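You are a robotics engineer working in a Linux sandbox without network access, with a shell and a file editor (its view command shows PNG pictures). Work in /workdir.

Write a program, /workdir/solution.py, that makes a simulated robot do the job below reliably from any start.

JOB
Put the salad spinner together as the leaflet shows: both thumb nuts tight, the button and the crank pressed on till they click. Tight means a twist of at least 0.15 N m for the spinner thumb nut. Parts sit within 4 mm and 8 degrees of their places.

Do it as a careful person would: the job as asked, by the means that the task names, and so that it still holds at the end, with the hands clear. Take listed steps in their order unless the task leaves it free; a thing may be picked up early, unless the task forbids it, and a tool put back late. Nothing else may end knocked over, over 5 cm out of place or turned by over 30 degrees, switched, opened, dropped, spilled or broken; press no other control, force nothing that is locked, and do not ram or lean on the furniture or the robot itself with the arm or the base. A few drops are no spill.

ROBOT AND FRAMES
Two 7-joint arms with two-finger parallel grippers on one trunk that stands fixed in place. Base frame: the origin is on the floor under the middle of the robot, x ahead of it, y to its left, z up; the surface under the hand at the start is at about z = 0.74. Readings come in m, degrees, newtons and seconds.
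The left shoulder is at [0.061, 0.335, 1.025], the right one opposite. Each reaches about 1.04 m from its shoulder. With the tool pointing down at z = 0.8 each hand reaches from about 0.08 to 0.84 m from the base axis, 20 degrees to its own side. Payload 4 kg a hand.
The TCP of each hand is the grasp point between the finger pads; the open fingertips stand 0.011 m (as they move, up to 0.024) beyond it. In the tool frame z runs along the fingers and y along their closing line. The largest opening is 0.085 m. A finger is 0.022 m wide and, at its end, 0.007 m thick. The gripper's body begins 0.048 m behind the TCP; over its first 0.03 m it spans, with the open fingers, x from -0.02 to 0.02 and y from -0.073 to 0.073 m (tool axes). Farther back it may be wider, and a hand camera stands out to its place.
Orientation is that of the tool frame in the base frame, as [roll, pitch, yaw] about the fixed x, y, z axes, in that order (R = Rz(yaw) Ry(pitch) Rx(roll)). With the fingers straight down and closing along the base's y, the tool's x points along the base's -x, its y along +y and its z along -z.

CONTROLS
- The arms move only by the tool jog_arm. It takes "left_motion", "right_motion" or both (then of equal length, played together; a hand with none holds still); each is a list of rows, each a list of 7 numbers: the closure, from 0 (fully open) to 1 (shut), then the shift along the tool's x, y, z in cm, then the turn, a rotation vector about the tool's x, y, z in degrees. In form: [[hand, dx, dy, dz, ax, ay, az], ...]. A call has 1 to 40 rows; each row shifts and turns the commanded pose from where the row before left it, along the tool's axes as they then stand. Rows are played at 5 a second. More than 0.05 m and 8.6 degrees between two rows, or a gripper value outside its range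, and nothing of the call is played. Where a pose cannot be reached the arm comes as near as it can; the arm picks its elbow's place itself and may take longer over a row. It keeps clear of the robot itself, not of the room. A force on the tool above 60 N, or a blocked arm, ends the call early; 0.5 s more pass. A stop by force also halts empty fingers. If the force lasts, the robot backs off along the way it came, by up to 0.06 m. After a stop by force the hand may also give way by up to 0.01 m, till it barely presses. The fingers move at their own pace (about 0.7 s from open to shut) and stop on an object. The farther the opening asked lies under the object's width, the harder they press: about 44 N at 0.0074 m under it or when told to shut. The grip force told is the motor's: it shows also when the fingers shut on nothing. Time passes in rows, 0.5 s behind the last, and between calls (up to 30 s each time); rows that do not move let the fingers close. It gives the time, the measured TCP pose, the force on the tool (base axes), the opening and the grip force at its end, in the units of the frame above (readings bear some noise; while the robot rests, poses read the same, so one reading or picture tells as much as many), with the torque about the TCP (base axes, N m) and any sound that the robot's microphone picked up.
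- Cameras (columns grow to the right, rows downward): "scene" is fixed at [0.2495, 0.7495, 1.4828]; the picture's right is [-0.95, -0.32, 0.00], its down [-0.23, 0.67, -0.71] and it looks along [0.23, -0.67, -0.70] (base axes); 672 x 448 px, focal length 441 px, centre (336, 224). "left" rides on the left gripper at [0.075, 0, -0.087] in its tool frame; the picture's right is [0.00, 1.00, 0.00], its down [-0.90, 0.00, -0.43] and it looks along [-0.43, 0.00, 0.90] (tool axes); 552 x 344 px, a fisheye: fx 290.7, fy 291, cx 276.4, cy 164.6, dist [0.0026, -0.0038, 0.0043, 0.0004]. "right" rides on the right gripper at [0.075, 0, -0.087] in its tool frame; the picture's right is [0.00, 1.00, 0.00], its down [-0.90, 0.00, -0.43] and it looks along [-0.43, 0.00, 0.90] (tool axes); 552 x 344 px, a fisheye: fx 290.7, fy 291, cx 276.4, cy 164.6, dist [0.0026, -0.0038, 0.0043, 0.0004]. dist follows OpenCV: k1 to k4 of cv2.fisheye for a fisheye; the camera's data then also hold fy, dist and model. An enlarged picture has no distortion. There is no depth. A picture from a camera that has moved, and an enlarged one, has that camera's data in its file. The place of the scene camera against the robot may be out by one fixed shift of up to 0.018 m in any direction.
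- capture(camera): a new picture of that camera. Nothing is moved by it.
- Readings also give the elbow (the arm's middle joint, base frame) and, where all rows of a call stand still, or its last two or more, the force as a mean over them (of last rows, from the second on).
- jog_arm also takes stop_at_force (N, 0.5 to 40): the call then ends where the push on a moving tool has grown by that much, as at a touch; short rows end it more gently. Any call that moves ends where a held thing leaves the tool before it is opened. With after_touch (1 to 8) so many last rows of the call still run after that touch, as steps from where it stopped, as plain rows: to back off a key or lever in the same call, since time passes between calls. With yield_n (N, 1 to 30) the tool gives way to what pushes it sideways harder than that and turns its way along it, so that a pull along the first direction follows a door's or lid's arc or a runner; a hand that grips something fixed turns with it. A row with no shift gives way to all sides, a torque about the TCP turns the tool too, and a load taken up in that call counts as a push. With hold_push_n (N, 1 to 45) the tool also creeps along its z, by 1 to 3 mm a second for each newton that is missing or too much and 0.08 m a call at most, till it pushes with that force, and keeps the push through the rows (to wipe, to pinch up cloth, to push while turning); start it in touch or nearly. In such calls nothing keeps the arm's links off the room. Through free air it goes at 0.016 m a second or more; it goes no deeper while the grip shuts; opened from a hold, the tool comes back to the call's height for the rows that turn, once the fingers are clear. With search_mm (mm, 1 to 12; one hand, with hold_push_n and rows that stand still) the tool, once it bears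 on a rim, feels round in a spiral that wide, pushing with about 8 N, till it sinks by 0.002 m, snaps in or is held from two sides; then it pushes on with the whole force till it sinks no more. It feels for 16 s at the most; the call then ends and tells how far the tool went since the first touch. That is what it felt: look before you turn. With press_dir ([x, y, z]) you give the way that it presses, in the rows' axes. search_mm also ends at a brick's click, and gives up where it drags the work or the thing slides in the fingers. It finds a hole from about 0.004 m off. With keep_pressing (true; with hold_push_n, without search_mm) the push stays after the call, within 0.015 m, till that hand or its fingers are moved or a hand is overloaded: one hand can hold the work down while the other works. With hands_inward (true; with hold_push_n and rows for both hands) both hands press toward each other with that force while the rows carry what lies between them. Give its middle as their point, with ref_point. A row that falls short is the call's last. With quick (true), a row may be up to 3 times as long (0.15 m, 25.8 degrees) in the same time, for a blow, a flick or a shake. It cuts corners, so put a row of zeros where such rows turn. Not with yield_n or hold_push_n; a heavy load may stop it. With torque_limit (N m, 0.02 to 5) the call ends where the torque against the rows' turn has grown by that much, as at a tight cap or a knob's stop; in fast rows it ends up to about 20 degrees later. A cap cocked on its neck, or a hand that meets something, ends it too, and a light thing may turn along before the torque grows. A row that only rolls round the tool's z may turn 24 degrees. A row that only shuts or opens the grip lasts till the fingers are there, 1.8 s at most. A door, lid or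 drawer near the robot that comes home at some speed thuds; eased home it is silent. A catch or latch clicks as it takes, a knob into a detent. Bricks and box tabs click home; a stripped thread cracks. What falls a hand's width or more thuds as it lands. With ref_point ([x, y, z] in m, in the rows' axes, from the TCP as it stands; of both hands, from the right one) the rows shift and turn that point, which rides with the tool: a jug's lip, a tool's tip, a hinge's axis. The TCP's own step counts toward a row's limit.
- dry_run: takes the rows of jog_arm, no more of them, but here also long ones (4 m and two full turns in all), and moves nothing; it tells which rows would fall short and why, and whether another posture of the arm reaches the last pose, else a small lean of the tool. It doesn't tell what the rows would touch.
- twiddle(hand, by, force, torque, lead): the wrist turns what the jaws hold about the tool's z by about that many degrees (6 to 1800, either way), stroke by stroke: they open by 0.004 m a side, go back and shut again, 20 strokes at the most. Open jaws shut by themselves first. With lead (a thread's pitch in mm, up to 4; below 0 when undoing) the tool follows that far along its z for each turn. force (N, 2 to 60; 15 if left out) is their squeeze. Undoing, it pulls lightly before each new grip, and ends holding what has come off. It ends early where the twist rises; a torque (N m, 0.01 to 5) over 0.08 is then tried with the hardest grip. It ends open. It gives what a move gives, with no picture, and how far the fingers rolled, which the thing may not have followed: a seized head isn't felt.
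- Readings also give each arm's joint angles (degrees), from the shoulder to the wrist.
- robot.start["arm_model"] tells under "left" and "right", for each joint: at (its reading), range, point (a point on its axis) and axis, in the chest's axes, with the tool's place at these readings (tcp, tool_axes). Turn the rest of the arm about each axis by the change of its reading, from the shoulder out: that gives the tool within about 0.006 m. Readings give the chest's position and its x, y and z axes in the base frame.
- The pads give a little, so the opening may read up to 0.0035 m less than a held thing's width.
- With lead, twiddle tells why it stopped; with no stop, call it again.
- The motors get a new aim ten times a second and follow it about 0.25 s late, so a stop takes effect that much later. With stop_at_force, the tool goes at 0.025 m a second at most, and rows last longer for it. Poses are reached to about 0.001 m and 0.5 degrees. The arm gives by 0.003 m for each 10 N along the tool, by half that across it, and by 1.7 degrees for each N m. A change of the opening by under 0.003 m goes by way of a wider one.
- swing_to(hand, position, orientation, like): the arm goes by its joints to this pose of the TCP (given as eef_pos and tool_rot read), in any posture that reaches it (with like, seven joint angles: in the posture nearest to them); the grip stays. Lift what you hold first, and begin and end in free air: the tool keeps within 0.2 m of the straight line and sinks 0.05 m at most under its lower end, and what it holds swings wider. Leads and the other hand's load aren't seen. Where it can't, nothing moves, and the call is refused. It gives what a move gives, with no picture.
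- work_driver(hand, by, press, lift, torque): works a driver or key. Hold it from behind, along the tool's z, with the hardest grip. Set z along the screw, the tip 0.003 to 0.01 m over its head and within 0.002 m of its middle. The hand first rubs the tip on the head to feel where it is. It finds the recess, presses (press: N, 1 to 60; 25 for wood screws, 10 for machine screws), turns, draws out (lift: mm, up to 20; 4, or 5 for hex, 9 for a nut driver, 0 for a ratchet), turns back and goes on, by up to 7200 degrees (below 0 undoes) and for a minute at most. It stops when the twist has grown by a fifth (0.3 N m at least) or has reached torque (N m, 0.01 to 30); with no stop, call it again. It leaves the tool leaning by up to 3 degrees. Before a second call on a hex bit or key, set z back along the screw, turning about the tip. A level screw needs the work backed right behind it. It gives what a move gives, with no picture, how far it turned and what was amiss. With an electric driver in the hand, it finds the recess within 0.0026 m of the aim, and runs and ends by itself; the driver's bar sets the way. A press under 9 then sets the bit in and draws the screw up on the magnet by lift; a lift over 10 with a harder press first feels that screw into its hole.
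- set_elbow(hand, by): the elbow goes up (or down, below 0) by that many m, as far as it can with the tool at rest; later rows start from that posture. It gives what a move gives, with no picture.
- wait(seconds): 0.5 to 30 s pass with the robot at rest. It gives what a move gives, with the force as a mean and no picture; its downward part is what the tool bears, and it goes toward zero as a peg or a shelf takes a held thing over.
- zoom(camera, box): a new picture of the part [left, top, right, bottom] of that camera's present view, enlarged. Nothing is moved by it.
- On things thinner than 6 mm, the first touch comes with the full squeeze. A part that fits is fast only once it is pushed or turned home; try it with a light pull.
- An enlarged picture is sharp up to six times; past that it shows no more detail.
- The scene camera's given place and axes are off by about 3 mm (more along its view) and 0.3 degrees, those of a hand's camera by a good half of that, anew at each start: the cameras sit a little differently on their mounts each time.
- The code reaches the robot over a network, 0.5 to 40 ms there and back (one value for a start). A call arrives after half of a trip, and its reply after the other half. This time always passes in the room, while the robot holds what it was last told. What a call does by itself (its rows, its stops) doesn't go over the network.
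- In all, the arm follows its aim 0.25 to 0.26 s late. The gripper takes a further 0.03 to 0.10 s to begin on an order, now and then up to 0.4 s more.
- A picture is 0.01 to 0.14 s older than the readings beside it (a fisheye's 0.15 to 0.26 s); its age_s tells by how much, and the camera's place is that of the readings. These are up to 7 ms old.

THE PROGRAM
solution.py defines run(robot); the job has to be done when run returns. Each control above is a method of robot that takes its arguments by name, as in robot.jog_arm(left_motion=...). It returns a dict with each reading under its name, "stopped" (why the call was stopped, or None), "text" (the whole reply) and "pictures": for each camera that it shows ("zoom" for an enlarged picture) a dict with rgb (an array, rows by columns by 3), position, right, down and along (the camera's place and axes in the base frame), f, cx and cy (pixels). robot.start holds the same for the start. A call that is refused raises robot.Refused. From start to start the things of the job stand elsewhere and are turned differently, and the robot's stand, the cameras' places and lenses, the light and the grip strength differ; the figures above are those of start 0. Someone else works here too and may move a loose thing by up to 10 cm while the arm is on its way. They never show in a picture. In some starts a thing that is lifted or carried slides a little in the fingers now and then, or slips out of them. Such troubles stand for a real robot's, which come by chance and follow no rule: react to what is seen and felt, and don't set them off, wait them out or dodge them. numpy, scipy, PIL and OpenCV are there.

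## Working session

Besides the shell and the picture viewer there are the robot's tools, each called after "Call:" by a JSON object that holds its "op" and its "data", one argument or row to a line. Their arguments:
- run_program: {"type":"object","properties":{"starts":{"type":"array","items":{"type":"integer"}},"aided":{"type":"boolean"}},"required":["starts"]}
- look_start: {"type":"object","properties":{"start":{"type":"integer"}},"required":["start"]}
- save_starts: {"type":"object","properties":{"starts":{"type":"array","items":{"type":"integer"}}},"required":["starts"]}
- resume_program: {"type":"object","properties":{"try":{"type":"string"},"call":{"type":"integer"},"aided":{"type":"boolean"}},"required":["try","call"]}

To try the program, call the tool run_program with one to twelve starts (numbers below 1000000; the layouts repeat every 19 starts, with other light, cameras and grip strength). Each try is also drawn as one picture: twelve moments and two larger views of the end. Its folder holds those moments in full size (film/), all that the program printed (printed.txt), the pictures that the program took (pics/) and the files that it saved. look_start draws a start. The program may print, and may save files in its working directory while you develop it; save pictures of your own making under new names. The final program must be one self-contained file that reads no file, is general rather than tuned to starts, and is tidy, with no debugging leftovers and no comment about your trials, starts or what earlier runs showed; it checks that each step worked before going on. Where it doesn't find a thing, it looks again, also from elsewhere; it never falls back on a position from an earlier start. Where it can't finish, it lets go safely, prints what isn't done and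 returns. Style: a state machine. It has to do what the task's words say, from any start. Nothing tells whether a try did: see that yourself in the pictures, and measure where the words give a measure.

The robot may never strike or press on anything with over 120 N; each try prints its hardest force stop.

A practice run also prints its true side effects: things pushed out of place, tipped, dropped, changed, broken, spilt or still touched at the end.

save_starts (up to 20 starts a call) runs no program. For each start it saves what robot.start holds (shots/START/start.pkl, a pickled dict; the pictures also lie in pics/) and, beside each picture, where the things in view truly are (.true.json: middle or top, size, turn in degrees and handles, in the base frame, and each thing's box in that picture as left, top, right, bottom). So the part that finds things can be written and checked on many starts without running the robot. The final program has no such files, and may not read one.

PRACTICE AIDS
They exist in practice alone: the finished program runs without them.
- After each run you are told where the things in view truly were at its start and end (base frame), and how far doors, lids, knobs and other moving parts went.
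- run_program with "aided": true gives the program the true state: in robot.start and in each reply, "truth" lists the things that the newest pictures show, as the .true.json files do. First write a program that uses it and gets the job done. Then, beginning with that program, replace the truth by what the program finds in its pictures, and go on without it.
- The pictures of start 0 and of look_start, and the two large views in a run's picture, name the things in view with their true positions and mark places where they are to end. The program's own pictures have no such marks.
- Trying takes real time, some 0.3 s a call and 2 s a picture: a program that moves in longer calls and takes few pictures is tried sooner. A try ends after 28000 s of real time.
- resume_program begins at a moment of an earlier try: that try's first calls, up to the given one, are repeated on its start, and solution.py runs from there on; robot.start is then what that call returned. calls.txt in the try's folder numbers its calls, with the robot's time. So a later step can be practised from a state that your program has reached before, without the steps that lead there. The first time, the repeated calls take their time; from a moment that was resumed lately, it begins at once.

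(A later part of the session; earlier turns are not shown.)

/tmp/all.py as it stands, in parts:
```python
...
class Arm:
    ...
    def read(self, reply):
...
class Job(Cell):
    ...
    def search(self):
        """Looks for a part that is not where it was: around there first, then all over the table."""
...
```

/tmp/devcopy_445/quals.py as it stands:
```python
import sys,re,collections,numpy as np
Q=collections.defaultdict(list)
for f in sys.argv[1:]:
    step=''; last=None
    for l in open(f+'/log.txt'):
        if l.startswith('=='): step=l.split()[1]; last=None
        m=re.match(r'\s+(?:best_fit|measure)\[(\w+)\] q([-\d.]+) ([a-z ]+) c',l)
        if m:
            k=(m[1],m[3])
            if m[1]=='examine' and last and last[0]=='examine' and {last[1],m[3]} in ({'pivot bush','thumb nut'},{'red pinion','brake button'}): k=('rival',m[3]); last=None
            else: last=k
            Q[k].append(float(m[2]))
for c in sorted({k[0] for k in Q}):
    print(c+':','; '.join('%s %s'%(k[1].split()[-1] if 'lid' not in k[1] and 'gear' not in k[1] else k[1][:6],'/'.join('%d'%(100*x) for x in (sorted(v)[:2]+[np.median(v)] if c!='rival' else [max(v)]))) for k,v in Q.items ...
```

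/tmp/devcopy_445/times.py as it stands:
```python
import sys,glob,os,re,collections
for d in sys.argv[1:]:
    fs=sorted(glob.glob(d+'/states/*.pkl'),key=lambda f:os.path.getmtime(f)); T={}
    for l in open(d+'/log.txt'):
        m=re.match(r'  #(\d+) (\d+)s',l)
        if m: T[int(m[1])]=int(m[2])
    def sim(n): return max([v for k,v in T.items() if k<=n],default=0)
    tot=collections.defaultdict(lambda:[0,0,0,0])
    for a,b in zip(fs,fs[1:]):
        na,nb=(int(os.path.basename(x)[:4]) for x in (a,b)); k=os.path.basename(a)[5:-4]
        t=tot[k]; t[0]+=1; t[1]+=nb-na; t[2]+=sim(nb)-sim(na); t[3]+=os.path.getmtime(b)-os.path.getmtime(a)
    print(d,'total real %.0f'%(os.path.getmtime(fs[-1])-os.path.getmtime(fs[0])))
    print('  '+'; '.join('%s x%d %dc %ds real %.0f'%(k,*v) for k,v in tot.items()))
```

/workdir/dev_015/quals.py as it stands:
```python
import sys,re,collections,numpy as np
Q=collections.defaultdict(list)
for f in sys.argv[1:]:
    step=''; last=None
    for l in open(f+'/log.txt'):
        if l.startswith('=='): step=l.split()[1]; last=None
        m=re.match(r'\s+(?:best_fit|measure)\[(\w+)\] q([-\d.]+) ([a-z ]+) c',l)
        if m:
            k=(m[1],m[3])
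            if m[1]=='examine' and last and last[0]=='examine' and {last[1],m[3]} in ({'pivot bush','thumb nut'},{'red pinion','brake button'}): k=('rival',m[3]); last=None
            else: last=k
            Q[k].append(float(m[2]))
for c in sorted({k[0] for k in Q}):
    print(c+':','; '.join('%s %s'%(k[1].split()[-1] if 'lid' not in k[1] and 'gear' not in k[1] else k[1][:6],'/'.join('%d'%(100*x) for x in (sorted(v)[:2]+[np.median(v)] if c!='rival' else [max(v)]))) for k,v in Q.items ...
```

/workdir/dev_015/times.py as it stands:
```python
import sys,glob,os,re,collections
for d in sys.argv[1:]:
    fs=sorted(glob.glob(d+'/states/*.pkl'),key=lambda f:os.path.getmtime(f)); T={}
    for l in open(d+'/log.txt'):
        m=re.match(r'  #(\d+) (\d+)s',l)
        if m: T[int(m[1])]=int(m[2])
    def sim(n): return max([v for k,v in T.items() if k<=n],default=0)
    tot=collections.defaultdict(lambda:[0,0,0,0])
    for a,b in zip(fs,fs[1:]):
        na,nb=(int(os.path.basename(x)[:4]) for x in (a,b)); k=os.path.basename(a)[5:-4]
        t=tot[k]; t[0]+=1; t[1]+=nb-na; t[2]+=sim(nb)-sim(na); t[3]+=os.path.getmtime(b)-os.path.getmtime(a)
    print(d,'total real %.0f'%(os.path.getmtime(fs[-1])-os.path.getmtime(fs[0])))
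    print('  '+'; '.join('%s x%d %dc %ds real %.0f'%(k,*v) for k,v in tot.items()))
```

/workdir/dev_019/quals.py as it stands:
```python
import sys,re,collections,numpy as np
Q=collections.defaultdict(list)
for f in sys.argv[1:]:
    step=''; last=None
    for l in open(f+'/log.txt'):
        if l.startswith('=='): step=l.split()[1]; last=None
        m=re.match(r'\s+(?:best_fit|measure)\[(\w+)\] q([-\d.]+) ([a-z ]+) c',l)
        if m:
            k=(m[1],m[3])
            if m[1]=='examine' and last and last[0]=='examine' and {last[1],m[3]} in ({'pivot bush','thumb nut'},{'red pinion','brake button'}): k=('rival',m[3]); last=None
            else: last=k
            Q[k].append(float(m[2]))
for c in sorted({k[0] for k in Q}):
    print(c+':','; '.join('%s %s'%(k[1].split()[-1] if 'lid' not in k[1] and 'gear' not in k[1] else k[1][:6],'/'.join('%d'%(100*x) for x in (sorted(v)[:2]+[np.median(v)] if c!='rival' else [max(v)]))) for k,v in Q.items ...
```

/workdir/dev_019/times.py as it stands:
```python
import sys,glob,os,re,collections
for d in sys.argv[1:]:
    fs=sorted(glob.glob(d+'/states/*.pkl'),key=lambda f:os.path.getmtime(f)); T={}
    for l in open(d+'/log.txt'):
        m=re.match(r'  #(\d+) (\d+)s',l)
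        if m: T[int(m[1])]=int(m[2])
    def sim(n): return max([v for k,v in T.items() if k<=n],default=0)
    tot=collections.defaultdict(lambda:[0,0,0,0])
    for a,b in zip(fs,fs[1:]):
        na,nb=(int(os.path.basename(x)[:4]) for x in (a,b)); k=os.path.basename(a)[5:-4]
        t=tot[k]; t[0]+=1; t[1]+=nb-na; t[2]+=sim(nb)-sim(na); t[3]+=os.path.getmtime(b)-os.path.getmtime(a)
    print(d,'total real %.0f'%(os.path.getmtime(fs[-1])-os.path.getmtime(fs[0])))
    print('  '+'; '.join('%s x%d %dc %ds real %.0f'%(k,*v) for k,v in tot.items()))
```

```bash
cd /workdir/dev; python3 - <<'E'
import re,glob
for f in sorted(glob.glob('/workdir/runs/019_start*/log.txt')):
    L=open(f).read().split('\n'); on=False
    for l in L:
        if l.startswith('=='):
            if on:
                print(f.split('/')[3],'t',t0,t1-t0,'calls',n,'max',max(M),'tail',' '.join('%s%.0f'%(k,100*m) for k,m in tail[-22:]))
            on=' screw ' in l; M=[]; tail=[]; n=0; t0=None
        elif on:
            m=re.match(r'\s+#\d+ (\d+)s (\w) (\w+?)(\d*) .*Mz(-?[\d.]+) gap([\d.]+)',l)
            if m:
                n+=1; t1=int(m[1]); t0=t0 or t1
                if m[2]=='l' and float(m[6])<27:
                    M.append(float(m[5])); tail.append(('w' if m[3]=='wait' else 'T' if 'torq' in l else '',float(m[5])))
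E
python3 quals.py ../runs/019_start*; python3 times.py ../runs/019_start8
```

```text
019_start12 t 798 159 calls 99 max 0.38 tail 18 20 16 16 18 22 19 17 18 17 19 19 19 18 15 20 19 23 23 16 38 w32
019_start12 t 1025 165 calls 105 max 0.42 tail 21 20 20 18 29 w8 16 18 19 22 21 19 21 20 18 15 22 21 34 w15 42 w38
019_start13 t 1002 158 calls 97 max 0.32 tail 20 14 20 20 20 16 7 16 15 15 18 19 15 18 24 19 21 19 26 w17 32 w26
019_start13 t 1239 179 calls 125 max 0.38 tail 13 29 w12 21 38 w16 20 23 24 19 21 24 18 25 w18 25 w10 20 25 w22 33 w28
019_start16 t 812 171 calls 109 max 0.37 tail 20 15 17 11 19 26 w14 22 15 18 19 13 21 19 14 17 18 22 24 18 37 w36
019_start16 t 1050 188 calls 138 max 0.31 tail 30 w9 24 30 w16 27 w11 27 w11 27 w15 27 w12 31 w12 31 w9 23 28 w17 31 w29
019_start18 t 926 161 calls 101 max 0.36 tail 21 14 19 16 16 19 15 22 16 16 17 9 16 20 28 w11 21 24 19 18 36 w33
019_start18 t 1158 167 calls 109 max 0.37 tail w9 22 17 25 w10 20 20 19 15 19 23 22 20 17 19 19 37 w10 17 21 31 w27
019_start3 t 791 171 calls 108 max 0.39 tail 17 16 20 15 21 21 17 24 27 w12 21 19 18 25 w14 17 19 22 21 22 39 w36
019_start3 t 1031 177 calls 121 max 0.42 tail 16 13 25 w13 25 w7 14 23 19 21 23 24 23 11 27 w10 17 35 w21 14 42 w38
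019_start5 t 834 154 calls 98 max 0.3 tail 16 13 15 16 19 18 22 16 20 22 19 19 16 19 19 20 23 23 21 20 30 w28
019_start5 t 1059 172 calls 116 max 0.38 tail 22 17 19 20 23 25 w5 19 13 26 w10 14 18 32 w12 18 28 w10 22 20 38 w37
019_start6 t 1150 270 calls 244 max 0.28 tail 21 12 15 9 13 7 12 24 24 18 21 18 17 12 5 14 17 20 25 w21 28 w26
019_start6 t 1507 290 calls 258 max 0.29 tail 16 18 18 10 6 16 19 24 28 w24 22 20 17 13 14 9 13 15 17 17 29 w25
019_start7 t 857 171 calls 113 max 0.33 tail w11 21 22 21 18 17 15 20 17 18 23 20 26 w10 20 25 w9 26 w10 14 33 w33
019_start7 t 1107 179 calls 122 max 0.39 tail 25 w14 19 23 24 22 26 w12 26 w15 25 w8 20 23 20 25 w10 22 31 w13 36 w39
019_start8 t 879 171 calls 107 max 0.34 tail 17 22 14 22 17 15 13 16 13 16 17 18 19 16 17 14 18 16 12 16 34 w32
019_start8 t 1118 178 calls 116 max 0.38 tail 12 22 18 20 21 21 19 21 21 22 28 w9 26 w10 23 26 w15 16 22 24 38 w33
examine: bush 0/0/72; basket 60/61/64; disc 88/89/91; lid 54/76/81; pinion 82/84/88; blue i 77/78/84; orange 0/79/85; plunger 0/71/82; gear c 30/71/84; nut 0/0/70; button 70/71/78; crank 0/78/80
fit_held: bush 65/76/85; basket 34/37/50; disc 76/77/84; lid 0/30/83; pinion 54/56/89; blue i 45/46/89; orange 0/66/74; plunger 54/64/74; gear c 62/64/81; nut 33/42/86; button 71/76/86; crank 0/0/68
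gauge_held: lid 41/41; pinion 87/87; crank 49/70/59; basket 55/57/59; nut 85/89/87
gauge_seat: basket 54/59/66; disc 33/38/66; stud 25/28/57; plunger 49/49/56; orange 0/38/56
gauge_spinner: bowl 37/38/77; bare l 64/64/85; covere 57/57/75
rival: nut 75; button 73; bush 70; pinion 59
screw: nut 71/71/74
sits: bush 59/60/65; basket 28/54/64; disc 69/70/81; lid 67/81/87; pinion 56/73/75; blue i 56/67/70; orange 51/56/61; plunger 57/59/60; gear c 75/77/81; nut 49/54/63; button 56/56/63; crank 65/67/74
take: bush 75/76/81; basket 60/61/64; disc 85/85/86; lid 36/74/81; pinion 52/81/88; blue i 44/55/90; orange 0/74/79; plunger 0/77/85; gear c 26/62/77; nut 74/74/78; button 79/82/86; crank 52/56/79
take_aim: bowl 47/48/51; bare l 44/46/84; covere 48/68/79
../runs/019_start8 total real 5756
  survey x1 73c 82s real 221; prepare x17 24c 62s real 71; find x17 127c 174s real 437; take x17 182c 324s real 599; carry x13 50c 76s real 170; fit x13 124c 157s real 551; check x16 132c 133s real 338; put_down x4 30c 63s real 157; screw x2 225c 363s real 3191; press x1 4c 16s real 20
```

View /workdir/runs/019_start5/film.png

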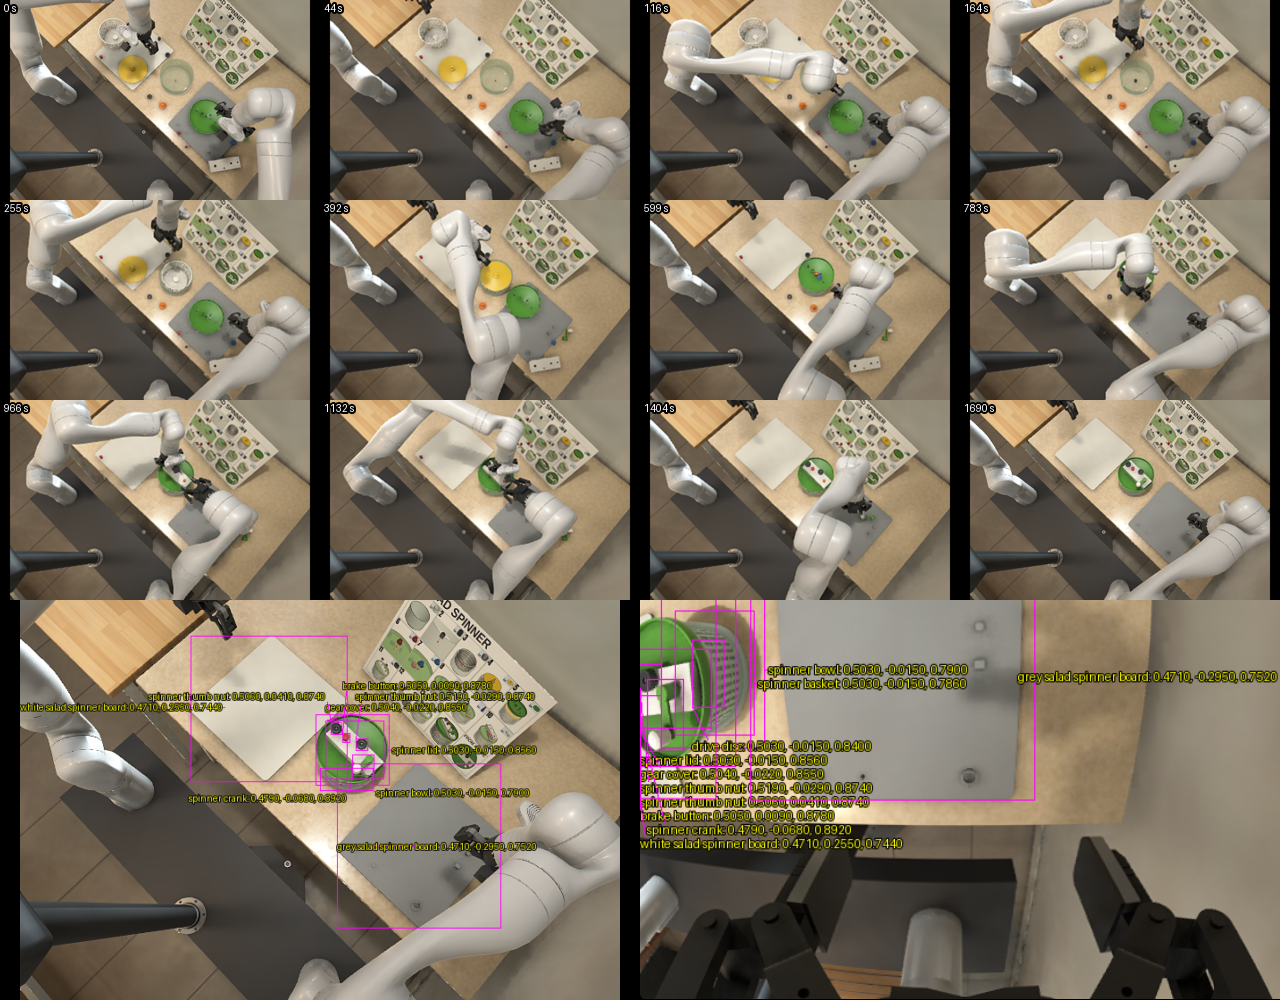

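```bash
cd /workdir/dev; python3 - <<'E'
import re,glob
for s in (6,8):
    f=f'/workdir/runs/019_start{s}/log.txt'
    L=open(f).read().split('\n'); on=False
    for l in L:
        if l.startswith('=='):
            on=' screw ' in l
            if on: print('\n\n',s,l)
        elif on:
            m=re.match(r'\s+#\d+ (\d+)s (\w) (\w+?)(\d*) .*yaw(-?[\d.]+).* F (\[.*?\]) Mz(-?[\d.]+) gap([\d.]+)/(\d+)N',l)
            if m and m[2]=='l':
                if float(m[8])<27: print('%s%.0f%s'%('w' if m[3]=='wait' else 'T(%s,%sN)'%(m[5],m[9]) if 'torq=' in l else '',100*float(m[7]),'!' if 'stopped' in l else ''),end=' ')
                else: print('|',end='')
E
grep -ho "gap[0-9.]*/[0-9]*N" ../runs/019_start6/log.txt | awk -F/ '{print $2}' | sort | uniq -c | sort -k1 -n | tail -4; for s in 3 5 7 8 12 13 16 18; do echo $s $(grep -ho "gap[0-9.]*/[0-9]*N" ../runs/019_start$s/log.txt | awk -F/ '{print $2}' | sort | uniq -c | sort -k1 -n | tail -3); done
```

```text
 6 == 9 thumb nut screw call 793
||||T(59.8,22N)2 |T(59.9,21N)-2 |T(59.8,20N)-1 |T(59.9,21N)2 |T(60.0,21N)0 |T(59.9,21N)-1 |T(60.0,21N)3 |T(60.1,20N)3 |T(59.9,20N)0 |T(59.9,20N)-2 |T(59.6,21N)0 |T(60.0,21N)4 |T(60.1,21N)-3 |T(-170.1,21N)-5! 10 5 10 6 7 9 8 12 12 7 7 13 9 17 16 13 14 12 12 15 11 10 13 13 12 11 17 19 10 13 14 16 17 16 19 10 10 12 10 4 17 |12 6 7 12 19 11 15 18 19 15 16 21 14 9 17 16 14 12 20 11 11 7 11 17 16 16 16 14 16 18 15 15 16 13 13 14 14 9 16 19 12 14 17 10 14 12 12 10 14 18 11 15 13 16 14 18 19 11 8 10 15 13 13 17 15 16 19 21 14 20 20 16 13 13 16 12 9 11 16 |12 12 10 22 17 27 w22 24 23 21 14 14 10 8 16 15 16 21 17 25 w20 14 21 11 5 18 9 23 24 27 w20 26 w23 18 21 12 11 15 14 16 21 24 21 20 18 21 14 10 8 13 16 21 21 24 21 12 15 9 13 7 12 24 24 18 21 18 17 12 5 14 17 20 25 w21 28 w26 ||

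 6 == 10 thumb nut screw call 1099
||||T(55.2,21N)-3 |T(55.4,20N)2 |T(55.3,21N)-6 |T(55.4,21N)1 |T(55.3,21N)-4 |T(54.9,21N)4 |T(55.3,21N)-4 |T(55.3,21N)-1 |T(55.3,21N)-2 |T(55.1,21N)-5 |T(55.2,21N)0 |T(55.6,21N)2 |T(55.6,21N)3 |T(148.1,20N)4! 8 9 13 11 7 14 12 11 8 10 13 14 7 12 8 17 13 14 11 11 14 19 13 15 12 15 19 17 17 18 16 23 19 21 17 |14 21 17 14 18 16 21 16 14 17 15 7 11 5 16 15 21 14 17 21 16 19 12 10 16 5 14 18 18 17 19 14 16 17 10 15 12 8 10 10 17 17 16 16 15 10 15 13 13 12 10 14 13 16 23 23 22 10 17 10 15 13 15 14 16 11 15 20 21 13 18 16 15 12 19 |17 14 14 14 13 15 14 5 6 22 18 20 13 16 10 10 12 8 8 19 16 26 w9 14 19 19 10 17 12 5 14 15 22 18 15 21 18 16 16 12 13 13 9 13 16 15 14 20 20 17 18 12 12 8 14 6 13 23 22 16 14 16 10 11 14 21 17 26 w24 24 19 20 13 14 11 |20 16 18 18 10 6 16 19 24 28 w24 22 20 17 13 14 9 13 15 17 17 29 w25 ||

 8 == 9 thumb nut screw call 599
||||T(52.9,28N)-3 |T(53.1,29N)4 |T(53.1,29N)2 |T(52.8,28N)-7 |T(52.7,29N)-1 |T(52.8,29N)-1 |T(53.0,29N)-1 |T(53.1,29N)-1 |T(53.0,29N)-1 |T(52.9,28N)-3 |T(53.1,29N)1 |T(52.9,29N)-3 |T(53.0,29N)-1 |T(167.1,29N)3! 5 8 9 12 9 8 12 11 13 14 6 10 7 17 14 13 11 16 14 12 8 13 15 15 12 14 15 14 18 19 13 16 14 14 16 17 17 22 14 22 |17 15 13 16 13 16 17 18 19 16 17 14 18 16 12 16 34 w32 ||

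 8 == 10 thumb nut screw call 752
|||T(49.8,28N)-2 |T(49.4,28N)1 |T(49.4,29N)-1 |T(49.7,29N)0 |T(49.4,29N)4 |T(49.7,29N)-1 |T(49.3,29N)3 |T(49.3,30N)-3 |T(49.4,29N)-5 |T(49.4,29N)1 |T(49.5,29N)3 |T(49.5,29N)0 |T(49.4,28N)-5 |T(159.0,28N)0! 10 6 10 7 5 11 13 6 12 10 16 12 12 19 16 11 19 20 17 15 19 16 15 10 16 16 17 18 14 17 17 19 17 14 16 19 13 21 19 12 |18 14 17 17 19 22 18 12 22 18 20 21 21 19 21 21 22 28 w9 26 w10 23 26 w15 16 22 24 38 w33 ||     11 22N
    138 20N
    489 21N
    600 0N
3 72 42N 299 43N 462 0N
5 88 40N 275 41N 562 0N
7 87 32N 272 33N 464 0N
8 88 28N 265 29N 457 0N
12 34 39N 302 40N 449 0N
13 43 29N 406 30N 557 0N
16 48 31N 352 32N 487 0N
18 53 41N 337 42N 481 0N
```

```bash
cd /workdir/dev; python3 - <<'E'
import re,glob
for f in sorted(glob.glob('/workdir/runs/019_start*/log.txt')):
    Y={}
    step=None
    for l in open(f):
        if l.startswith('=='): step=l.split()[1]
        m=re.search(r'best_fit\[sits\].*thumb nut.*foot([\d.]+).*true tilt (\S+) yaw (\S+)',l)
        if m: Y.setdefault(step,[]).append((float(m[1]),float(m[3])))
    print(f.split('/')[3],[(k,v,(v[0][1]-v[-1][1])%360) for k,v in Y.items()])
E
./seg 019_start5 '== 12 crank prepare' '== 12 crank press' | cut -c1-190
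```

```text
019_start1 []
019_start12 [('9', [(873.1, -10.0), (867.5, 154.0)], 196.0), ('10', [(873.1, -72.0), (867.5, 61.0)], 227.0)]
019_start13 [('9', [(873.6, -78.0), (868.0, 73.0)], 209.0), ('10', [(873.5, 6.0), (867.2, 150.0)], 216.0)]
019_start16 [('9', [(873.0, 123.0), (867.7, -78.0)], 201.0), ('10', [(873.5, 2.0), (867.0, 155.0)], 207.0)]
019_start18 [('9', [(873.7, -143.0), (868.2, 21.0)], 196.0), ('10', [(873.7, 78.0), (867.4, -150.0)], 228.0)]
019_start3 [('9', [(874.2, 51.0), (867.6, -149.0)], 200.0), ('10', [(873.8, -88.0), (867.9, 38.0)], 234.0)]
019_start5 [('9', [(873.1, 148.0), (867.7, -55.0)], 203.0), ('10', [(873.2, 99.0), (867.1, -136.0)], 235.0)]
019_start6 [('9', [(873.3, -131.0), (867.4, 29.0)], 200.0), ('10', [(872.9, -124.0), (866.6, -5.0)], 241.0)]
019_start7 [('9', [(873.1, -19.0), (867.7, 135.0)], 206.0), ('10', [(873.6, 133.0), (867.2, -83.0)], 216.0)]
019_start8 [('9', [(872.6, 51.0), (867.2, -158.0)], 209.0), ('10', [(873.4, 115.0), (867.1, -107.0)], 222.0)]
== 12 crank prepare call 932
 #933 1322s l jog_6 [442.5 126.5 1049.] yaw179.9 [-0.2 -9.1] F [0.4 0.6 1.] gap85.2/0N 
 #934 1324s l jog_6 [441.1 344.1 1057.5] yaw179.8 [-0.3 0.] F [0.4 0.8 -1.] gap85.2/0N 
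 #935 1326s r jog_6 [450.2 -182.1 1038.5] yaw179.9 [0.1 -17.8] F [0.3 0.5 0.] gap68.1/0N 
 #936 1326s r jog_1 [450.2 -182.2 1038.6] yaw179.9 [0.1 -17.8] F [-0.7 0.2 -0.3] gap85.4/0N 
 #939 1330s r jog_5 [514.2 -16.8 1040.6] yaw179.9 [0. -0.] F [0.5 -0.5 0.4] gap85.4/0N 
 [gauge_spinner] q0.77 covered lid c[502.7 -14.3 861.] foot833.1 tilt0.0 yaw-92.9 | err [0.7 0.7 22.] tt 0 yaw -94.0
 [gauge_spinner] q0.77 covered lid c[502.7 -14.3 861.] foot833.1 tilt0.0 yaw-92.9 | err [0.7 0.7 22.] tt 0 yaw -94.0
 [gauge_seat] q0.57 orange crank gear c[499.6 -68.2 863.1] foot843.1 tilt0.1 yaw-92.9 | err [0.6 0.8 0.1] tt 0 yaw 20.0
== 12 crank find call 941
 #942 1339s r jog_5 [553.8 -189. 1040.] yaw179.9 [0. -0.] F [-0.6 0.2 -0.8] gap85.4/0N 
 #943 1340s r jog_5 [591.7 -366.5 1041.7] yaw179.9 [0.2 0.1] F [0.6 -0.3 0.2] gap85.4/0N 
 #946 1344s r jog_5 [414.5 -367.8 1038.8] yaw179.8 [-0.3 -18.] F [-0.3 0.5 -0.1] gap85.4/0N 
 measure[examine] q0.81 crank c[550.6 -468.7 749.7] foot749.3 tilt91.0 yaw36.4 | err [0.6 0.3 0.5] tt 90 yaw -144.0
 plan_fitting None 0.1s
 plan_turning ('w', 0.02, 'gap', 0.034, 'tcp', array([43.3, 20.1, 38.3]), 'lean 100', 'slant 9') 10.6s
== 12 crank take call 948
 #949 1359s r jog_4 [493.6 -415.5 924.4] yaw153.5 [-3.1 -12.6] F [-1. 0.2 -0.3] gap34.1/0N 
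 #950 1360s r jog_4 [572.4 -465.7 806.] yaw125.9 [-6.1 -6.8] F [-0.2 -0.3 0.] gap34.1/0N 
 [take] q0.82 crank c[550.3 -468.6 749.8] foot749.1 tilt90.8 yaw36.1 | err [0.3 0.4 0.4] tt 90 yaw -144.0
 #953 1362s r jog_4 s5.0 [573. -467.2 789.6] yaw125.9 [-6.1 -7.6] F [-0.4 -0.2 -0.2] gap34.1/0N 
 #954 1365s r jog_10 s5.0 [575.5 -468.9 769.6] yaw125.9 [-6.2 -7.5] F [0.2 0.6 -0.3] gap34.1/0N 
 #955 1366s r jog_1 [575.5 -469. 769.7] yaw125.9 [-6.1 -7.6] F [1.2 -0.4 -0.3] gap20.4/41N 
 [fit_held] q0.00 crank c[550.2 -468.8 749.9] foot749.4 tilt91.0 yaw36.0 | err [0.2 0.2 0.5] tt 90 yaw -148.0
 #958 1369s r jog_5 [574.4 -468.3 786.1] yaw125.9 [-6.2 -7.5] F [0.4 0.5 -0.1] gap20.4/41N 
== 12 crank put_down call 958
 plan_putting_down crank c[547.4 -339.2 759.6] foot759.2 tilt91.0 yaw156.4
 #959 1371s r jog_1 [575.7 -469.5 811.3] yaw125.9 [-6.2 -7.5] F [0.4 -0.7 -0.6] gap20.4/41N 
 #960 1373s r jog_6 [559.9 -415. 810.9] yaw168.4 [-0.7 -5.2] F [0.8 0.5 -0.9] gap20.4/40N 
 #961 1374s r jog_6 [547.1 -362. 811.9] yaw-149.3 [4.8 -3.4] F [1.1 -0.3 -0.5] gap20.4/41N 
 #962 1376s r jog_5 [534.8 -316.6 812.5] yaw-114.0 [9.3 -1.8] F [0. 0.1 -0.3] gap20.4/41N 
 #963 1377s r set_ by=0.3 [535. -316.6 812.6] yaw-113.5 [9.3 -1.7] F [-0.2 0.1 0.2] gap20.4/41N right hand out of reach, approached as far as the arm can: row 1
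 #964 1378s r jog_3 s7 [534.1 -316.6 796.5] yaw-113.5 [9.3 -1.7] F [0.9 0. 0.1] gap20.4/41N 
 #965 1384s r jog_26 s4 [532.9 -317.5 777.9] yaw-113.5 [9.3 -1.8] F [-0.3 0.1 0.5] gap20.4/41N STOP22 the force on the tool 
 #966 1384s r jog_1 [532.8 -317.5 777.8] yaw-113.5 [9.3 -1.8] F [1. -0.2 0.5] gap27.6/0N 
 #967 1386s r jog_3 [532.9 -323. 812.9] yaw-113.5 [9.3 -1.8] F [0.2 -0.4 1.2] gap27.6/0N 
== 12 crank prepare call 967
== 12 crank find call 967
 #968 1387s r jog_5 [561.4 -331.2 939.5] yaw-150.7 [4.1 -0.7] F [0.8 -0.7 -0.7] gap27.6/0N 
 #969 1389s r jog_4 [584.6 -340.9 1039.2] yaw179.9 [0. 0.1] F [0.7 0.7 0.1] gap27.6/0N 
 #970 1390s r jog_1 [584.7 -341.4 1039.4] yaw179.9 [-0.1 0.1] F [-0.3 -0.4 -0.5] gap85.1/0N 
 #973 1393s r jog_6 [412.4 -238.9 1040.8] yaw179.7 [0.1 -18.] F [-0.3 -0.3 0.] gap85.1/0N 
 measure[examine] q0.80 crank c[546.3 -339.3 757.7] foot756.8 tilt88.9 yaw156.3 | err [0.3 0.7 0.3] tt 90 yaw -24.0
 plan_fitting None 0.1s
 plan_turning ('w', 0.02, 'gap', 0.034, 'tcp', array([43.3, 17.6, 47.1]), 'lean 44', 'slant 45') 7.3s
== 12 crank take call 975
 #976 1404s r jog_6 [477.5 -263.5 921.2] yaw-146.9 [-20.4 0.8] F [-0.6 -0.7 0.2] gap34.4/0N 
 #977 1407s r jog_6 [547.9 -285.6 826.9] yaw-113.1 [-40.8 18.7] F [-0.2 -0.2 -0.4] gap34.4/0N 
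 #978 1408s r jog_6 s7 [548.3 -287.5 802.1] yaw-113.2 [-40.8 18.8] F [-0.3 -0.6 -0.3] gap34.4/0N 
 [take] q0.82 crank c[546.5 -339.3 757.4] foot756.9 tilt89.7 yaw155.9 | err [0.5 0.7 0.4] tt 90 yaw -24.0
 #981 1411s r jog_4 s5.0 [543.8 -295.9 788.6] yaw-113.7 [-41.4 19.2] F [0.4 -0.3 -0.4] gap34.4/0N 
 #982 1414s r jog_10 s5.0 [537.5 -309. 774.3] yaw-113.7 [-41.4 19.2] F [-0.6 1.2 -0.3] gap34.4/0N 
 #983 1415s r jog_1 [537.5 -308.9 774.5] yaw-113.7 [-41.4 19.2] F [-0.3 -0.1 1.4] gap20.6/41N 
 [fit_held] q0.59 crank c[547. -339.7 757.9] foot758.1 tilt90.0 yaw154.9 | err [1. 1.3 0.7] tt 90 yaw -34.0
 #986 1417s r jog_5 [537.1 -309.3 790.9] yaw-113.7 [-41.4 19.2] F [-0.5 0.1 -0.7] gap20.6/40N 
== 12 crank put_down call 986
 plan_putting_down crank c[577.4 -309.2 766.4] foot753.0 tilt21.5 yaw40.0
 #987 1421s r jog_1 [536.9 -310.6 808.1] yaw-113.7 [-41.3 19.3] F [0.5 0. 0.] gap20.6/41N 
 #988 1423s r jog_6 [555.9 -297.1 813.6] yaw-151.1 [-42.7 7.5] F [0.6 0.2 0.] gap0.0/30N STOP6 the held thing left th
 TROUBLE 12 put_down the right arm was stopped on its way
== 12 crank recover call 988
 TROUBLE 12 recover the crank slipped out of the fingers
== 12 crank recover call 988
 #989 1424s r jog_1 [555.9 -297.3 813.6] yaw-151.1 [-42.7 7.5] F [-0.5 -0.4 0.2] gap7.8/0N 
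 #990 1425s r jog_3 [559.4 -272.9 839.9] yaw-151.1 [-42.7 7.5] F [-0.4 -0.2 0.2] gap7.8/0N 
== 12 crank prepare call 990
 #991 1426s r jog_2 [559.4 -273.5 871.3] yaw-151.1 [-42.6 7.6] F [0.4 0.9 -0.4] gap7.8/0N 
 #992 1428s r jog_4 [534.9 -181.3 939.] yaw-165.6 [-21.5 4.] F [-0.9 0.7 -0.6] gap7.8/0N 
 #993 1430s r jog_4 [514.2 -92. 1037.2] yaw-179.8 [0.1 0.] F [0.2 -0.1 0.2] gap7.8/0N 
 #994 1432s r jog_1 [514.1 -91.9 1037.1] yaw-179.8 [0.1 0.] F [0. 0.7 -0.2] gap85.3/0N 
 #997 1434s r jog_5 [453.1 61. 1040.5] yaw179.7 [0. -18.2] F [0.6 -0.4 0.5] gap85.3/0N 
 [gauge_spinner] q0.74 covered lid c[503. -14.6 861.] foot833.1 tilt0.0 yaw-92.9 | err [1. 0.4 22.] tt 0 yaw -94.0
 [gauge_spinner] q0.74 covered lid c[503. -14.6 861.] foot833.1 tilt0.1 yaw-92.9 | err [1. 0.4 22.] tt 0 yaw -94.0
 [gauge_seat] q0.55 orange crank gear c[499.7 -68.5 863.1] foot843.1 tilt0.1 yaw-92.9 | err [0.7 0.5 0.1] tt 0 yaw 20.0
== 12 crank find call 999
 #1000 1444s r jog_5 [445. -106.4 1040.7] yaw179.9 [0.1 -18.] F [0. -0.4 0.] gap85.3/0N 
 #1001 1445s r jog_4 [436.3 -244.6 1042.] yaw-180.0 [0.2 -18.1] F [0.4 -0.1 -0.3] gap85.3/0N 
 #1004 1448s r jog_5 [585.1 -331.8 1040.4] yaw-179.9 [-0.3 0.2] F [0.2 -0.5 0.2] gap85.3/0N 
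 measure[examine] q0.81 crank c[545.8 -343.6 757.9] foot757.2 tilt88.8 yaw169.3 | err [0.8 0.4 0.7] tt 90 yaw -11.0
 plan_fitting None 0.1s
 plan_turning ('w', 0.02, 'gap', 0.034, 'tcp', array([43.3, 18.3, 45.3]), 'lean 60', 'slant 29') 3.9s
== 12 crank take call 1006
 #1007 1456s r jog_6 [557.7 -316.8 923.4] yaw-140.3 [-14.4 3.1] F [0.5 0.6 0.8] gap33.6/0N 
 #1008 1457s r jog_6 [532.7 -301.7 808.5] yaw-100.4 [-28.5 5.8] F [-0.2 0.3 0.5] gap33.6/0N 
 [take] q0.82 crank c[546.1 -343.9 758.] foot757.4 tilt89.3 yaw169.2 | err [1.1 0.1 0.9] tt 90 yaw -11.0
 #1011 1460s r jog_4 s5.0 [532.1 -308.5 793.9] yaw-100.7 [-28.4 6.4] F [-0.2 0.6 0.5] gap33.6/0N 
 #1012 1462s r jog_10 s5.0 [529.2 -318.2 777.1] yaw-100.7 [-28.4 6.4] F [0.3 -1.1 0.] gap33.6/0N 
 #1013 1463s r jog_1 [529.2 -318.2 777.1] yaw-100.7 [-28.4 6.4] F [0. -0.3 -0.4] gap20.4/40N 
 [fit_held] q0.71 crank c[546. -343.9 758.1] foot757.6 tilt89.7 yaw168.9 | err [-0. 0.1 0.1] tt 90 yaw -26.0
 #1016 1466s r jog_5 [528.8 -318.3 793.6] yaw-100.7 [-28.4 6.4] F [0.2 1.3 0.] gap20.4/40N 
== 12 crank put_down call 1016
 plan_putting_down crank c[547.4 -339.2 766.4] foot753.0 tilt21.5 yaw0.0
 #1017 1469s r jog_1 [529.3 -317.9 811.6] yaw-100.7 [-28.3 6.4] F [0. -1. 0.] gap20.4/41N 
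 #1018 1471s r jog_6 [542.2 -318.5 812.9] yaw-143.2 [-37.7 7.9] F [-0.1 0.3 -0.9] gap20.4/40N 
 #1019 1473s r jog_6 [554.6 -319.6 811.8] yaw173.8 [-46.5 10.] F [0.1 0.1 0.6] gap20.4/41N 
 #1020 1474s r set_ by=0.3 [554.8 -319.6 812.2] yaw173.8 [-46.4 10.] F [0.4 0.2 -0.6] gap20.4/41N right hand out of reach, approached as far as the arm can: row 1
 #1021 1476s r jog_5 [564.6 -320.1 813.2] yaw138.4 [-53.9 11.3] F [0.1 -0.2 0.2] gap7.4/2N 
 #1022 1477s r jog_5 [566.8 -320.3 812.6] yaw129.5 [-55.1 11.9] F [0.4 0.2 0.8] gap0.0/33N STOP3 the held thing left th
 TROUBLE 12 put_down the right arm was stopped on its way
== 12 crank recover call 1022
 TROUBLE 12 recover the crank slipped out of the fingers
== 12 crank recover call 1022
 #1023 1478s r jog_1 [566.9 -320.4 812.7] yaw129.5 [-55.1 11.9] F [-0.1 0.6 0.2] gap7.9/0N 
 #1024 1479s r jog_3 [574.5 -291.3 832.] yaw129.5 [-55.1 11.9] F [0.2 -0.8 0.8] gap7.9/0N 
== 12 crank prepare call 1024
 #1025 1480s r jog_2 [573.6 -290.5 868.6] yaw129.6 [-55.1 11.9] F [0.3 0.2 -0.5] gap7.9/0N 
 #1026 1482s r jog_6 [540.5 -183. 945.1] yaw157.3 [-25.5 5.2] F [-0.6 -0.6 -0.7] gap7.9/0N 
 #1027 1484s r jog_5 [511.9 -90.9 1039.8] yaw-180.0 [0. -0.1] F [-0.5 0. -0.7] gap7.9/0N 
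 #1028 1485s r jog_1 [512.3 -90.4 1039.5] yaw-180.0 [0. -0.1] F [-0.7 0.7 0.] gap85.2/0N 
 #1031 1488s r jog_5 [453.9 61.9 1038.7] yaw179.8 [0.1 -17.8] F [-0.2 -0.2 0.9] gap85.2/0N 
 [gauge_spinner] q0.75 covered lid c[502.8 -14.3 860.9] foot833.0 tilt0.1 yaw-92.9 | err [0.8 0.7 21.9] tt 0 yaw -94.0
 [gauge_spinner] q0.75 covered lid c[502.8 -14.3 860.9] foot833.0 tilt0.1 yaw-92.9 | err [0.8 0.7 21.9] tt 0 yaw -94.0
 [gauge_seat] q0.55 orange crank gear c[499.6 -68.2 863.] foot843.0 tilt0.1 yaw-92.9 | err [0.6 0.8 -0.] tt 0 yaw 20.0
== 12 crank find call 1033
 #1034 1498s r jog_5 [433.1 -117.8 1041.6] yaw-179.9 [0. -18.3] F [1.3 0.3 0.6] gap85.2/0N 
 #1035 1499s r jog_4 [414.9 -254.7 1040.2] yaw-180.0 [0.2 -17.8] F [-0.1 0.3 0.1] gap85.2/0N 
 #1038 1502s r jog_5 [563.4 -344.2 1042.3] yaw-179.9 [-0.1 -0.] F [-0.7 0.1 0.2] gap85.2/0N 
 measure[examine] q0.79 crank c[505.5 -355.9 765.3] foot751.7 tilt21.1 yaw31.8 | err [0.5 0.1 16.3] tt 22 yaw 122.0
 plan_fitting ('w', 0.019, 'gap', 0.033, 'tcp', array([-14. , 11.8, 28.1]), 'lean 30', 'slant 19') 46.6s
== 12 crank take call 1040
 #1041 1536s r jog_6 [540.3 -346.3 985.6] yaw-136.0 [-3.9 -2.9] F [0.5 -0.1 0.] gap33.1/0N 
 #1042 1538s r jog_6 [514.7 -349.8 928.2] yaw-92.2 [-7.3 -6.1] F [0.3 0.3 1.] gap33.1/0N 
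 #1043 1540s r jog_6 [490.2 -350.5 870.1] yaw-48.2 [-11.3 -9.2] F [-0.3 0. -0.1] gap33.1/0N 
 #1044 1541s r jog_6 [465. -354.8 820.3] yaw-4.7 [-14.5 -12.2] F [0.1 -0.5 -0.6] gap33.1/0N 
 #1045 1542s r jog_1 s7 [465. -353.8 816.7] yaw-4.8 [-14.5 -12.3] F [0.3 0.1 0.7] gap33.1/0N 
 [take] q0.82 crank c[505.8 -355.4 765.3] foot751.9 tilt21.4 yaw31.5 | err [0.8 0.6 16.4] tt 22 yaw 122.0
 #1048 1544s r jog_4 s5.0 [469.5 -356.5 801.2] yaw-4.8 [-14.9 -11.8] F [0. -0.2 0.5] gap33.1/0N 
 #1049 1547s r jog_10 s5.0 [473.4 -361.8 782.9] yaw-4.8 [-14.9 -11.8] F [0.6 -0.9 -0.8] gap33.1/0N 
 #1050 1548s r jog_1 [473.3 -361.9 782.9] yaw-4.9 [-14.5 -12.1] F [-0.8 0.4 0.1] gap19.3/41N 
 [fit_held] q0.56 crank c[507. -355.2 765.6] foot752.1 tilt21.3 yaw31.4 | err [-1. 2.8 15.6] tt 21 yaw 115.0
 #1053 1551s r jog_5 [473.5 -362.5 799.5] yaw-4.9 [-14.5 -12.1] F [-0.3 0.6 0.9] gap19.3/40N 
== 12 crank carry call 1053
 #1054 1552s r jog_1 [473.4 -362.6 816.2] yaw-4.9 [-14.5 -12.1] F [-0.3 -0.5 0.] gap19.3/41N 
 #1055 1553s r jog_6 [481.5 -305.2 824.8] yaw-48.5 [-7.3 -4.9] F [-0.1 -0.2 -0.8] gap19.3/41N 
 #1056 1556s r jog_6 [488.7 -248.6 850.4] yaw-92.3 [-0.8 1.6] F [-0.2 0.7 -0.1] gap0.0/32N STOP6 the held thing left th
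 TROUBLE 12 carry the right arm was stopped on its way
== 12 crank recover call 1056
 TROUBLE 12 recover the crank slipped out of the fingers
== 12 crank recover call 1056
 #1057 1557s r jog_1 [488.7 -248.6 850.4] yaw-92.3 [-0.8 1.6] F [-0.7 0.9 1.7] gap8.1/0N 
 #1058 1558s r jog_3 [488.7 -248.6 885.9] yaw-92.2 [-0.8 1.6] F [0. 0.3 -0.7] gap8.1/0N 
== 12 crank prepare call 1058
 #1059 1560s r jog_6 [500.8 -168.7 964.2] yaw-136.4 [-0.5 0.9] F [1. -1.5 0.] gap8.1/0N 
 #1060 1561s r jog_6 [512.9 -91.6 1039.2] yaw179.7 [0. 0.2] F [0.5 -0.4 -0.8] gap8.1/0N 
 #1061 1563s r jog_1 [512.8 -91.3 1039.8] yaw180.0 [0.1 0.2] F [0.4 0.4 -0.7] gap85.4/0N 
 #1064 1565s r jog_5 [452.3 62.1 1039.2] yaw-179.7 [-0.1 -18.1] F [0.2 0.3 -0.4] gap85.4/0N 
 [gauge_spinner] q0.77 covered lid c[502.8 -14.6 860.8] foot832.9 tilt0.1 yaw-92.9 | err [0.8 0.4 21.8] tt 0 yaw -94.0
 [gauge_spinner] q0.77 covered lid c[502.8 -14.6 860.8] foot832.9 tilt0.1 yaw-92.9 | err [0.8 0.4 21.8] tt 0 yaw -94.0
 [gauge_seat] q0.55 orange crank gear c[499.6 -68.6 863.] foot843.0 tilt0.1 yaw-92.9 | err [0.6 0.4 -0.1] tt 0 yaw 20.0
== 12 crank find call 1066
 #1067 1574s r jog_4 [412.2 -84.4 1037.1] yaw-179.7 [0.1 -18.] F [-0.8 -0.1 0.3] gap85.4/0N 
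 #1068 1576s r jog_3 [382.6 -196.1 1039.9] yaw179.8 [-0.1 -18.1] F [-0.4 -0.7 0.2] gap85.4/0N 
 #1071 1578s r jog_5 [519.1 -278.3 1039.9] yaw-179.8 [0.4 0.] F [0.3 0.4 -0.1] gap85.4/0N 
 measure[examine] q0.83 crank c[503.9 -245.5 758.4] foot758.1 tilt90.9 yaw-44.5 | err [0.9 0.5 1.3] tt 90 yaw -44.0
 plan_fitting None 0.1s
 plan_turning ('w', 0.02, 'gap', 0.034, 'tcp', array([43.3, -18.3, 45.3]), 'lean 60', 'slant 31') 7.5s
== 12 crank take call 1073
 #1074 1590s r jog_4 [534.6 -253.1 921.9] yaw-157.7 [-11.7 10.3] F [0.3 0.5 0.6] gap34.7/0N 
 #1075 1591s r jog_4 [546.3 -230.5 805.4] yaw-135.1 [-23. 20.6] F [-0.1 0.2 0.1] gap34.7/0N 
 [take] q0.78 crank c[504. -245.6 758.] foot757.9 tilt90.5 yaw-44.7 | err [1. 0.4 1.1] tt 90 yaw -44.0
 #1078 1594s r jog_3 s5.0 [541.8 -238. 794.9] yaw-134.9 [-22.6 21.1] F [0. 0.5 0.3] gap34.7/0N 
 #1079 1596s r jog_11 s5.0 [535.5 -244.3 777.4] yaw-134.9 [-22.2 20.7] F [0.4 0.3 -0.7] gap34.7/0N 
 #1080 1597s r jog_1 [535.3 -244.3 777.4] yaw-134.9 [-22.2 20.8] F [0.4 0.4 -0.5] gap20.4/41N 
 [fit_held] q0.68 crank c[503.9 -246.3 758.2] foot758.0 tilt90.5 yaw-44.8 | err [-0.1 -0.3 1.3] tt 90 yaw -40.0
 #1083 1600s r jog_5 [535.3 -244.1 793.1] yaw-134.9 [-22.2 20.7] F [0.3 -0.8 -0.2] gap20.4/40N 
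== 12 crank put_down call 1083
 plan_putting_down crank c[547.4 -189.2 766.4] foot753.0 tilt21.5 yaw0.0
 #1084 1602s r jog_1 [535.5 -244. 813.7] yaw-134.9 [-22.2 20.7] F [0.3 0. 0.4] gap20.4/41N 
 #1085 1604s r jog_6 [555.7 -225.9 820.5] yaw-118.9 [19.6 16.8] F [0.6 0. -0.1] gap20.4/41N 
 #1086 1606s r jog_6 [575.7 -209.1 815.4] yaw-102.5 [61.2 12.7] F [0.5 -0.4 0.2] gap20.4/41N 
 #1087 1607s r set_ by=0.3 [575.6 -208.6 814.8] yaw-102.5 [61.1 12.8] F [0.5 -0.5 -1.3] gap20.4/41N right hand out of reach, approached as far as the arm can: row 1
 #1088 1608s r jog_4 s7 [574.5 -208.5 796.8] yaw-102.6 [61.1 12.9] F [-0.5 0.1 0.4] gap20.4/40N 
 #1089 1613s r jog_26 s4 [575.6 -208. 779.3] yaw-102.6 [61.1 12.9] F [-0.1 -0.2 0.5] gap20.4/41N STOP21 the force on the tool 
 #1090 1614s r jog_1 [575.6 -208. 779.2] yaw-102.6 [61.1 12.9] F [-0.5 1. 0.3] gap28.1/0N 
 #1091 1615s r jog_3 [581.5 -239. 796.5] yaw-102.6 [61.1 12.7] F [1. 0.5 0.2] gap28.1/0N 
== 12 crank prepare call 1091
== 12 crank find call 1091
 #1092 1616s r jog_2 [581.3 -238. 826.9] yaw-102.7 [61. 12.8] F [-0.5 -0.7 1.3] gap28.1/0N 
 #1093 1618s r jog_5 [584.6 -221.3 882.] yaw-130.4 [39.3 8.3] F [-0.2 0. -0.4] gap28.1/0N 
 #1094 1619s r jog_5 [584.4 -204.5 969.9] yaw-157.9 [17.1 3.6] F [0.4 0.6 0.6] gap28.1/0N 
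 #1095 1621s r jog_4 [584.3 -189.5 1041.3] yaw-180.0 [-0.1 0.] F [0.8 0.2 -0.2] gap28.1/0N 
 #1096 1622s r jog_1 [584.4 -189.5 1041.3] yaw-180.0 [-0.1 0.] F [0.9 -1. 0.] gap85.2/0N 
 #1099 1625s r jog_6 [414.7 -289.2 1039.] yaw-179.7 [0.6 -18.2] F [0.7 0.5 0.4] gap85.2/0N 
 #1100 1628s r swin from [49 -7 37 116 9 52 -16] like [9 -4 0 115 3 51 -11] got [14 -4 6 115 4 52 -10] [415.2 -289.7 1039.8] yaw-179.9 [0.3 -18.] F [0.1 0.3 -0.3] gap85.2
 measure[examine] q0.83 crank c[547.6 -188.1 765.7] foot752.0 tilt21.0 yaw-0.3 | err [0.6 0.9 16.6] tt 22 yaw 90.0
 plan_fitting ('w', 0.019, 'gap', 0.033, 'tcp', array([-3.1, 1.1, 31.8]), 'lean 10', 'slant 31') 6.9s
== 12 crank take call 1102
 #1103 1638s r jog_4 [481.2 -240. 924.1] yaw169.3 [2.1 6.3] F [0.6 0.7 0.5] gap32.8/0N 
 #1104 1639s r jog_4 [546.4 -188.1 820.7] yaw159.2 [3.8 30.2] F [-0.2 0. -0.4] gap32.8/0N 
 #1105 1640s r jog_2 s7 [544.7 -188.9 814.2] yaw159.2 [3.8 30.2] F [-0.6 -0.4 0.2] gap32.8/0N 
 [take] q0.73 crank c[547.7 -188.5 765.4] foot751.8 tilt21.1 yaw-0.5 | err [0.7 0.5 16.4] tt 22 yaw 90.0
 #1108 1643s r jog_4 s5.0 [536.6 -189.5 800.1] yaw159.2 [3.9 30.2] F [-0.1 0.2 0.6] gap32.8/0N 
 #1109 1645s r jog_10 s5.0 [526.4 -186.9 781.4] yaw158.7 [4.1 30.3] F [0.7 0.6 0.6] gap32.8/0N 
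 #1110 1646s r jog_1 [526.5 -186.9 781.5] yaw158.7 [4.1 30.3] F [0.7 -1.1 -0.4] gap18.9/41N 
 [fit_held] q0.69 crank c[547.4 -188.5 765.4] foot751.8 tilt21.2 yaw-1.7 | err [0.4 0.5 16.4] tt 21 yaw 89.0
 #1113 1649s r jog_5 [526.1 -186.2 798.2] yaw158.7 [4.1 30.3] F [-0.6 -0.1 0.] gap18.9/40N 
== 12 crank carry call 1113
 #1114 1650s r jog_2 [526.7 -187.2 847.8] yaw158.7 [4. 30.4] F [1. -0.8 0.3] gap18.9/41N 
 #1115 1652s r jog_7 [519.5 -153.6 909.3] yaw-151.1 [1.9 19.5] F [-0.1 -0.6 0.1] gap18.9/40N 
 #1116 1654s r jog_6 [513.9 -124.8 928.4] yaw-108.9 [-0.3 9.8] F [-0.4 -0.8 -0.2] gap18.9/41N 
 #1117 1656s r jog_6 [509.1 -98.3 929.9] yaw-65.6 [-2.2 0.2] F [1.4 -0.2 0.] gap18.9/41N 
 #1118 1657s r jog_6 [504.2 -69.7 931.3] yaw-23.1 [-3.9 -9.1] F [-0.5 0.4 -0.8] gap18.9/40N 
== 12 crank fit call 1118
 [fit_held] q0.68 crank c[480.1 -67.2 923.9] foot900.7 tilt0.4 yaw174.5 | err [0.1 -0.2 0.7] tt 1 yaw -94.0
 [take_aim] q0.77 covered lid c[503.8 -14.7 860.8] foot833.0 tilt0.1 yaw-93.6 | err [1.8 0.3 21.9] tt 0 yaw -94.0
 [gauge_seat] q0.38 orange crank gear c[500. -68.4 862.9] foot842.9 tilt0.1 yaw-93.6 | err [1. 0.6 -0.1] tt 0 yaw 20.0
 #1122 1659s r jog_1 [503.5 -69.5 931.1] yaw-21.5 [-3.6 -9.1] F [0.4 -0.4 -0.2] gap18.9/41N 
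 #1123 1660s r jog_3 s5.0 [504. -68.6 923.1] yaw-21.5 [-3.6 -9.1] F [-1.5 0.4 -0.2] gap18.9/40N 
 #1124 1662s r jog_4 s5.0 [503.8 -69.7 916.6] yaw-21.4 [-3.9 -9.5] F [0. 0. -1.] gap18.9/41N 
 #1125 1666s r jog_19 s5.0 [503.2 -69.4 900.2] yaw-21.5 [-3.8 -9.5] F [1.3 0.2 1.3] gap18.9/41N heard: snap STOP19 the force on the tool 
 #1126 1667s r jog_1 [503.2 -70.9 900.3] yaw-21.5 [-3.8 -9.5] F [0.3 -0.5 0.4] gap26.7/0N 
 #1127 1668s r jog_3 [498.2 -68.2 935.] yaw-21.5 [-3.8 -9.6] F [0.1 0.2 0.5] gap26.7/0N 
== 12 crank check call 1127
 #1128 1669s r jog_1 [498. -68.3 956.3] yaw-21.5 [-3.8 -9.5] F [-0.1 -1.3 0.3] gap26.7/0N 
 #1129 1671s r jog_6 [502. -73.8 964.2] yaw-64.5 [-2.8 -7.] F [0.1 -0.9 -0.7] gap26.7/0N 
 #1130 1673s r jog_6 [506.4 -80.6 992.7] yaw-107.7 [-1.8 -4.3] F [0.6 0.6 0.2] gap26.7/0N 
 #1131 1674s r jog_5 [509.9 -86.6 1015.7] yaw-144.0 [-0.7 -2.3] F [1.6 -0.8 -0.2] gap26.7/0N 
 #1132 1676s r jog_5 [513.5 -91.3 1039.8] yaw-179.8 [-0.1 0.1] F [0.3 0.3 -0.6] gap26.7/0N 
 #1133 1677s r jog_1 [513. -91.5 1039.8] yaw-179.8 [-0.1 0.1] F [-0.1 -0.3 -0.4] gap85.4/0N 
 #1136 1680s r jog_5 [452. 63.3 1040.] yaw-179.9 [0. -18.2] F [0. -1.2 -1.1] gap85.4/0N 
 [gauge_spinner] q0.75 covered lid c[503.8 -14.7 860.8] foot832.9 tilt0.1 yaw-93.1 | err [0.8 0.3 21.8] tt 0 yaw -93.0
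 [gauge_spinner] q0.76 covered lid c[503.8 -14.7 860.8] foot832.9 tilt0.1 yaw-92.8 | err [0.8 0.3 21.8] tt 0 yaw -93.0
 [sits] q0.75 crank c[479.1 -67.9 893.1] foot869.8 tilt0.9 yaw177.7 | err [0.1 0.1 0.6] tt 0 yaw -92.0
== 13 crank finish call 1138
 #1139 1688s r jog_6 [446. -156.7 1050.3] yaw-179.8 [0.3 -9.] F [-0.6 1.2 1.2] gap85.4/0N 
 #1140 1690s r jog_6 [439.5 -376.7 1059.8] yaw-180.0 [0.1 0.] F [0.9 -0.6 0.7] gap85.4/0N 
```

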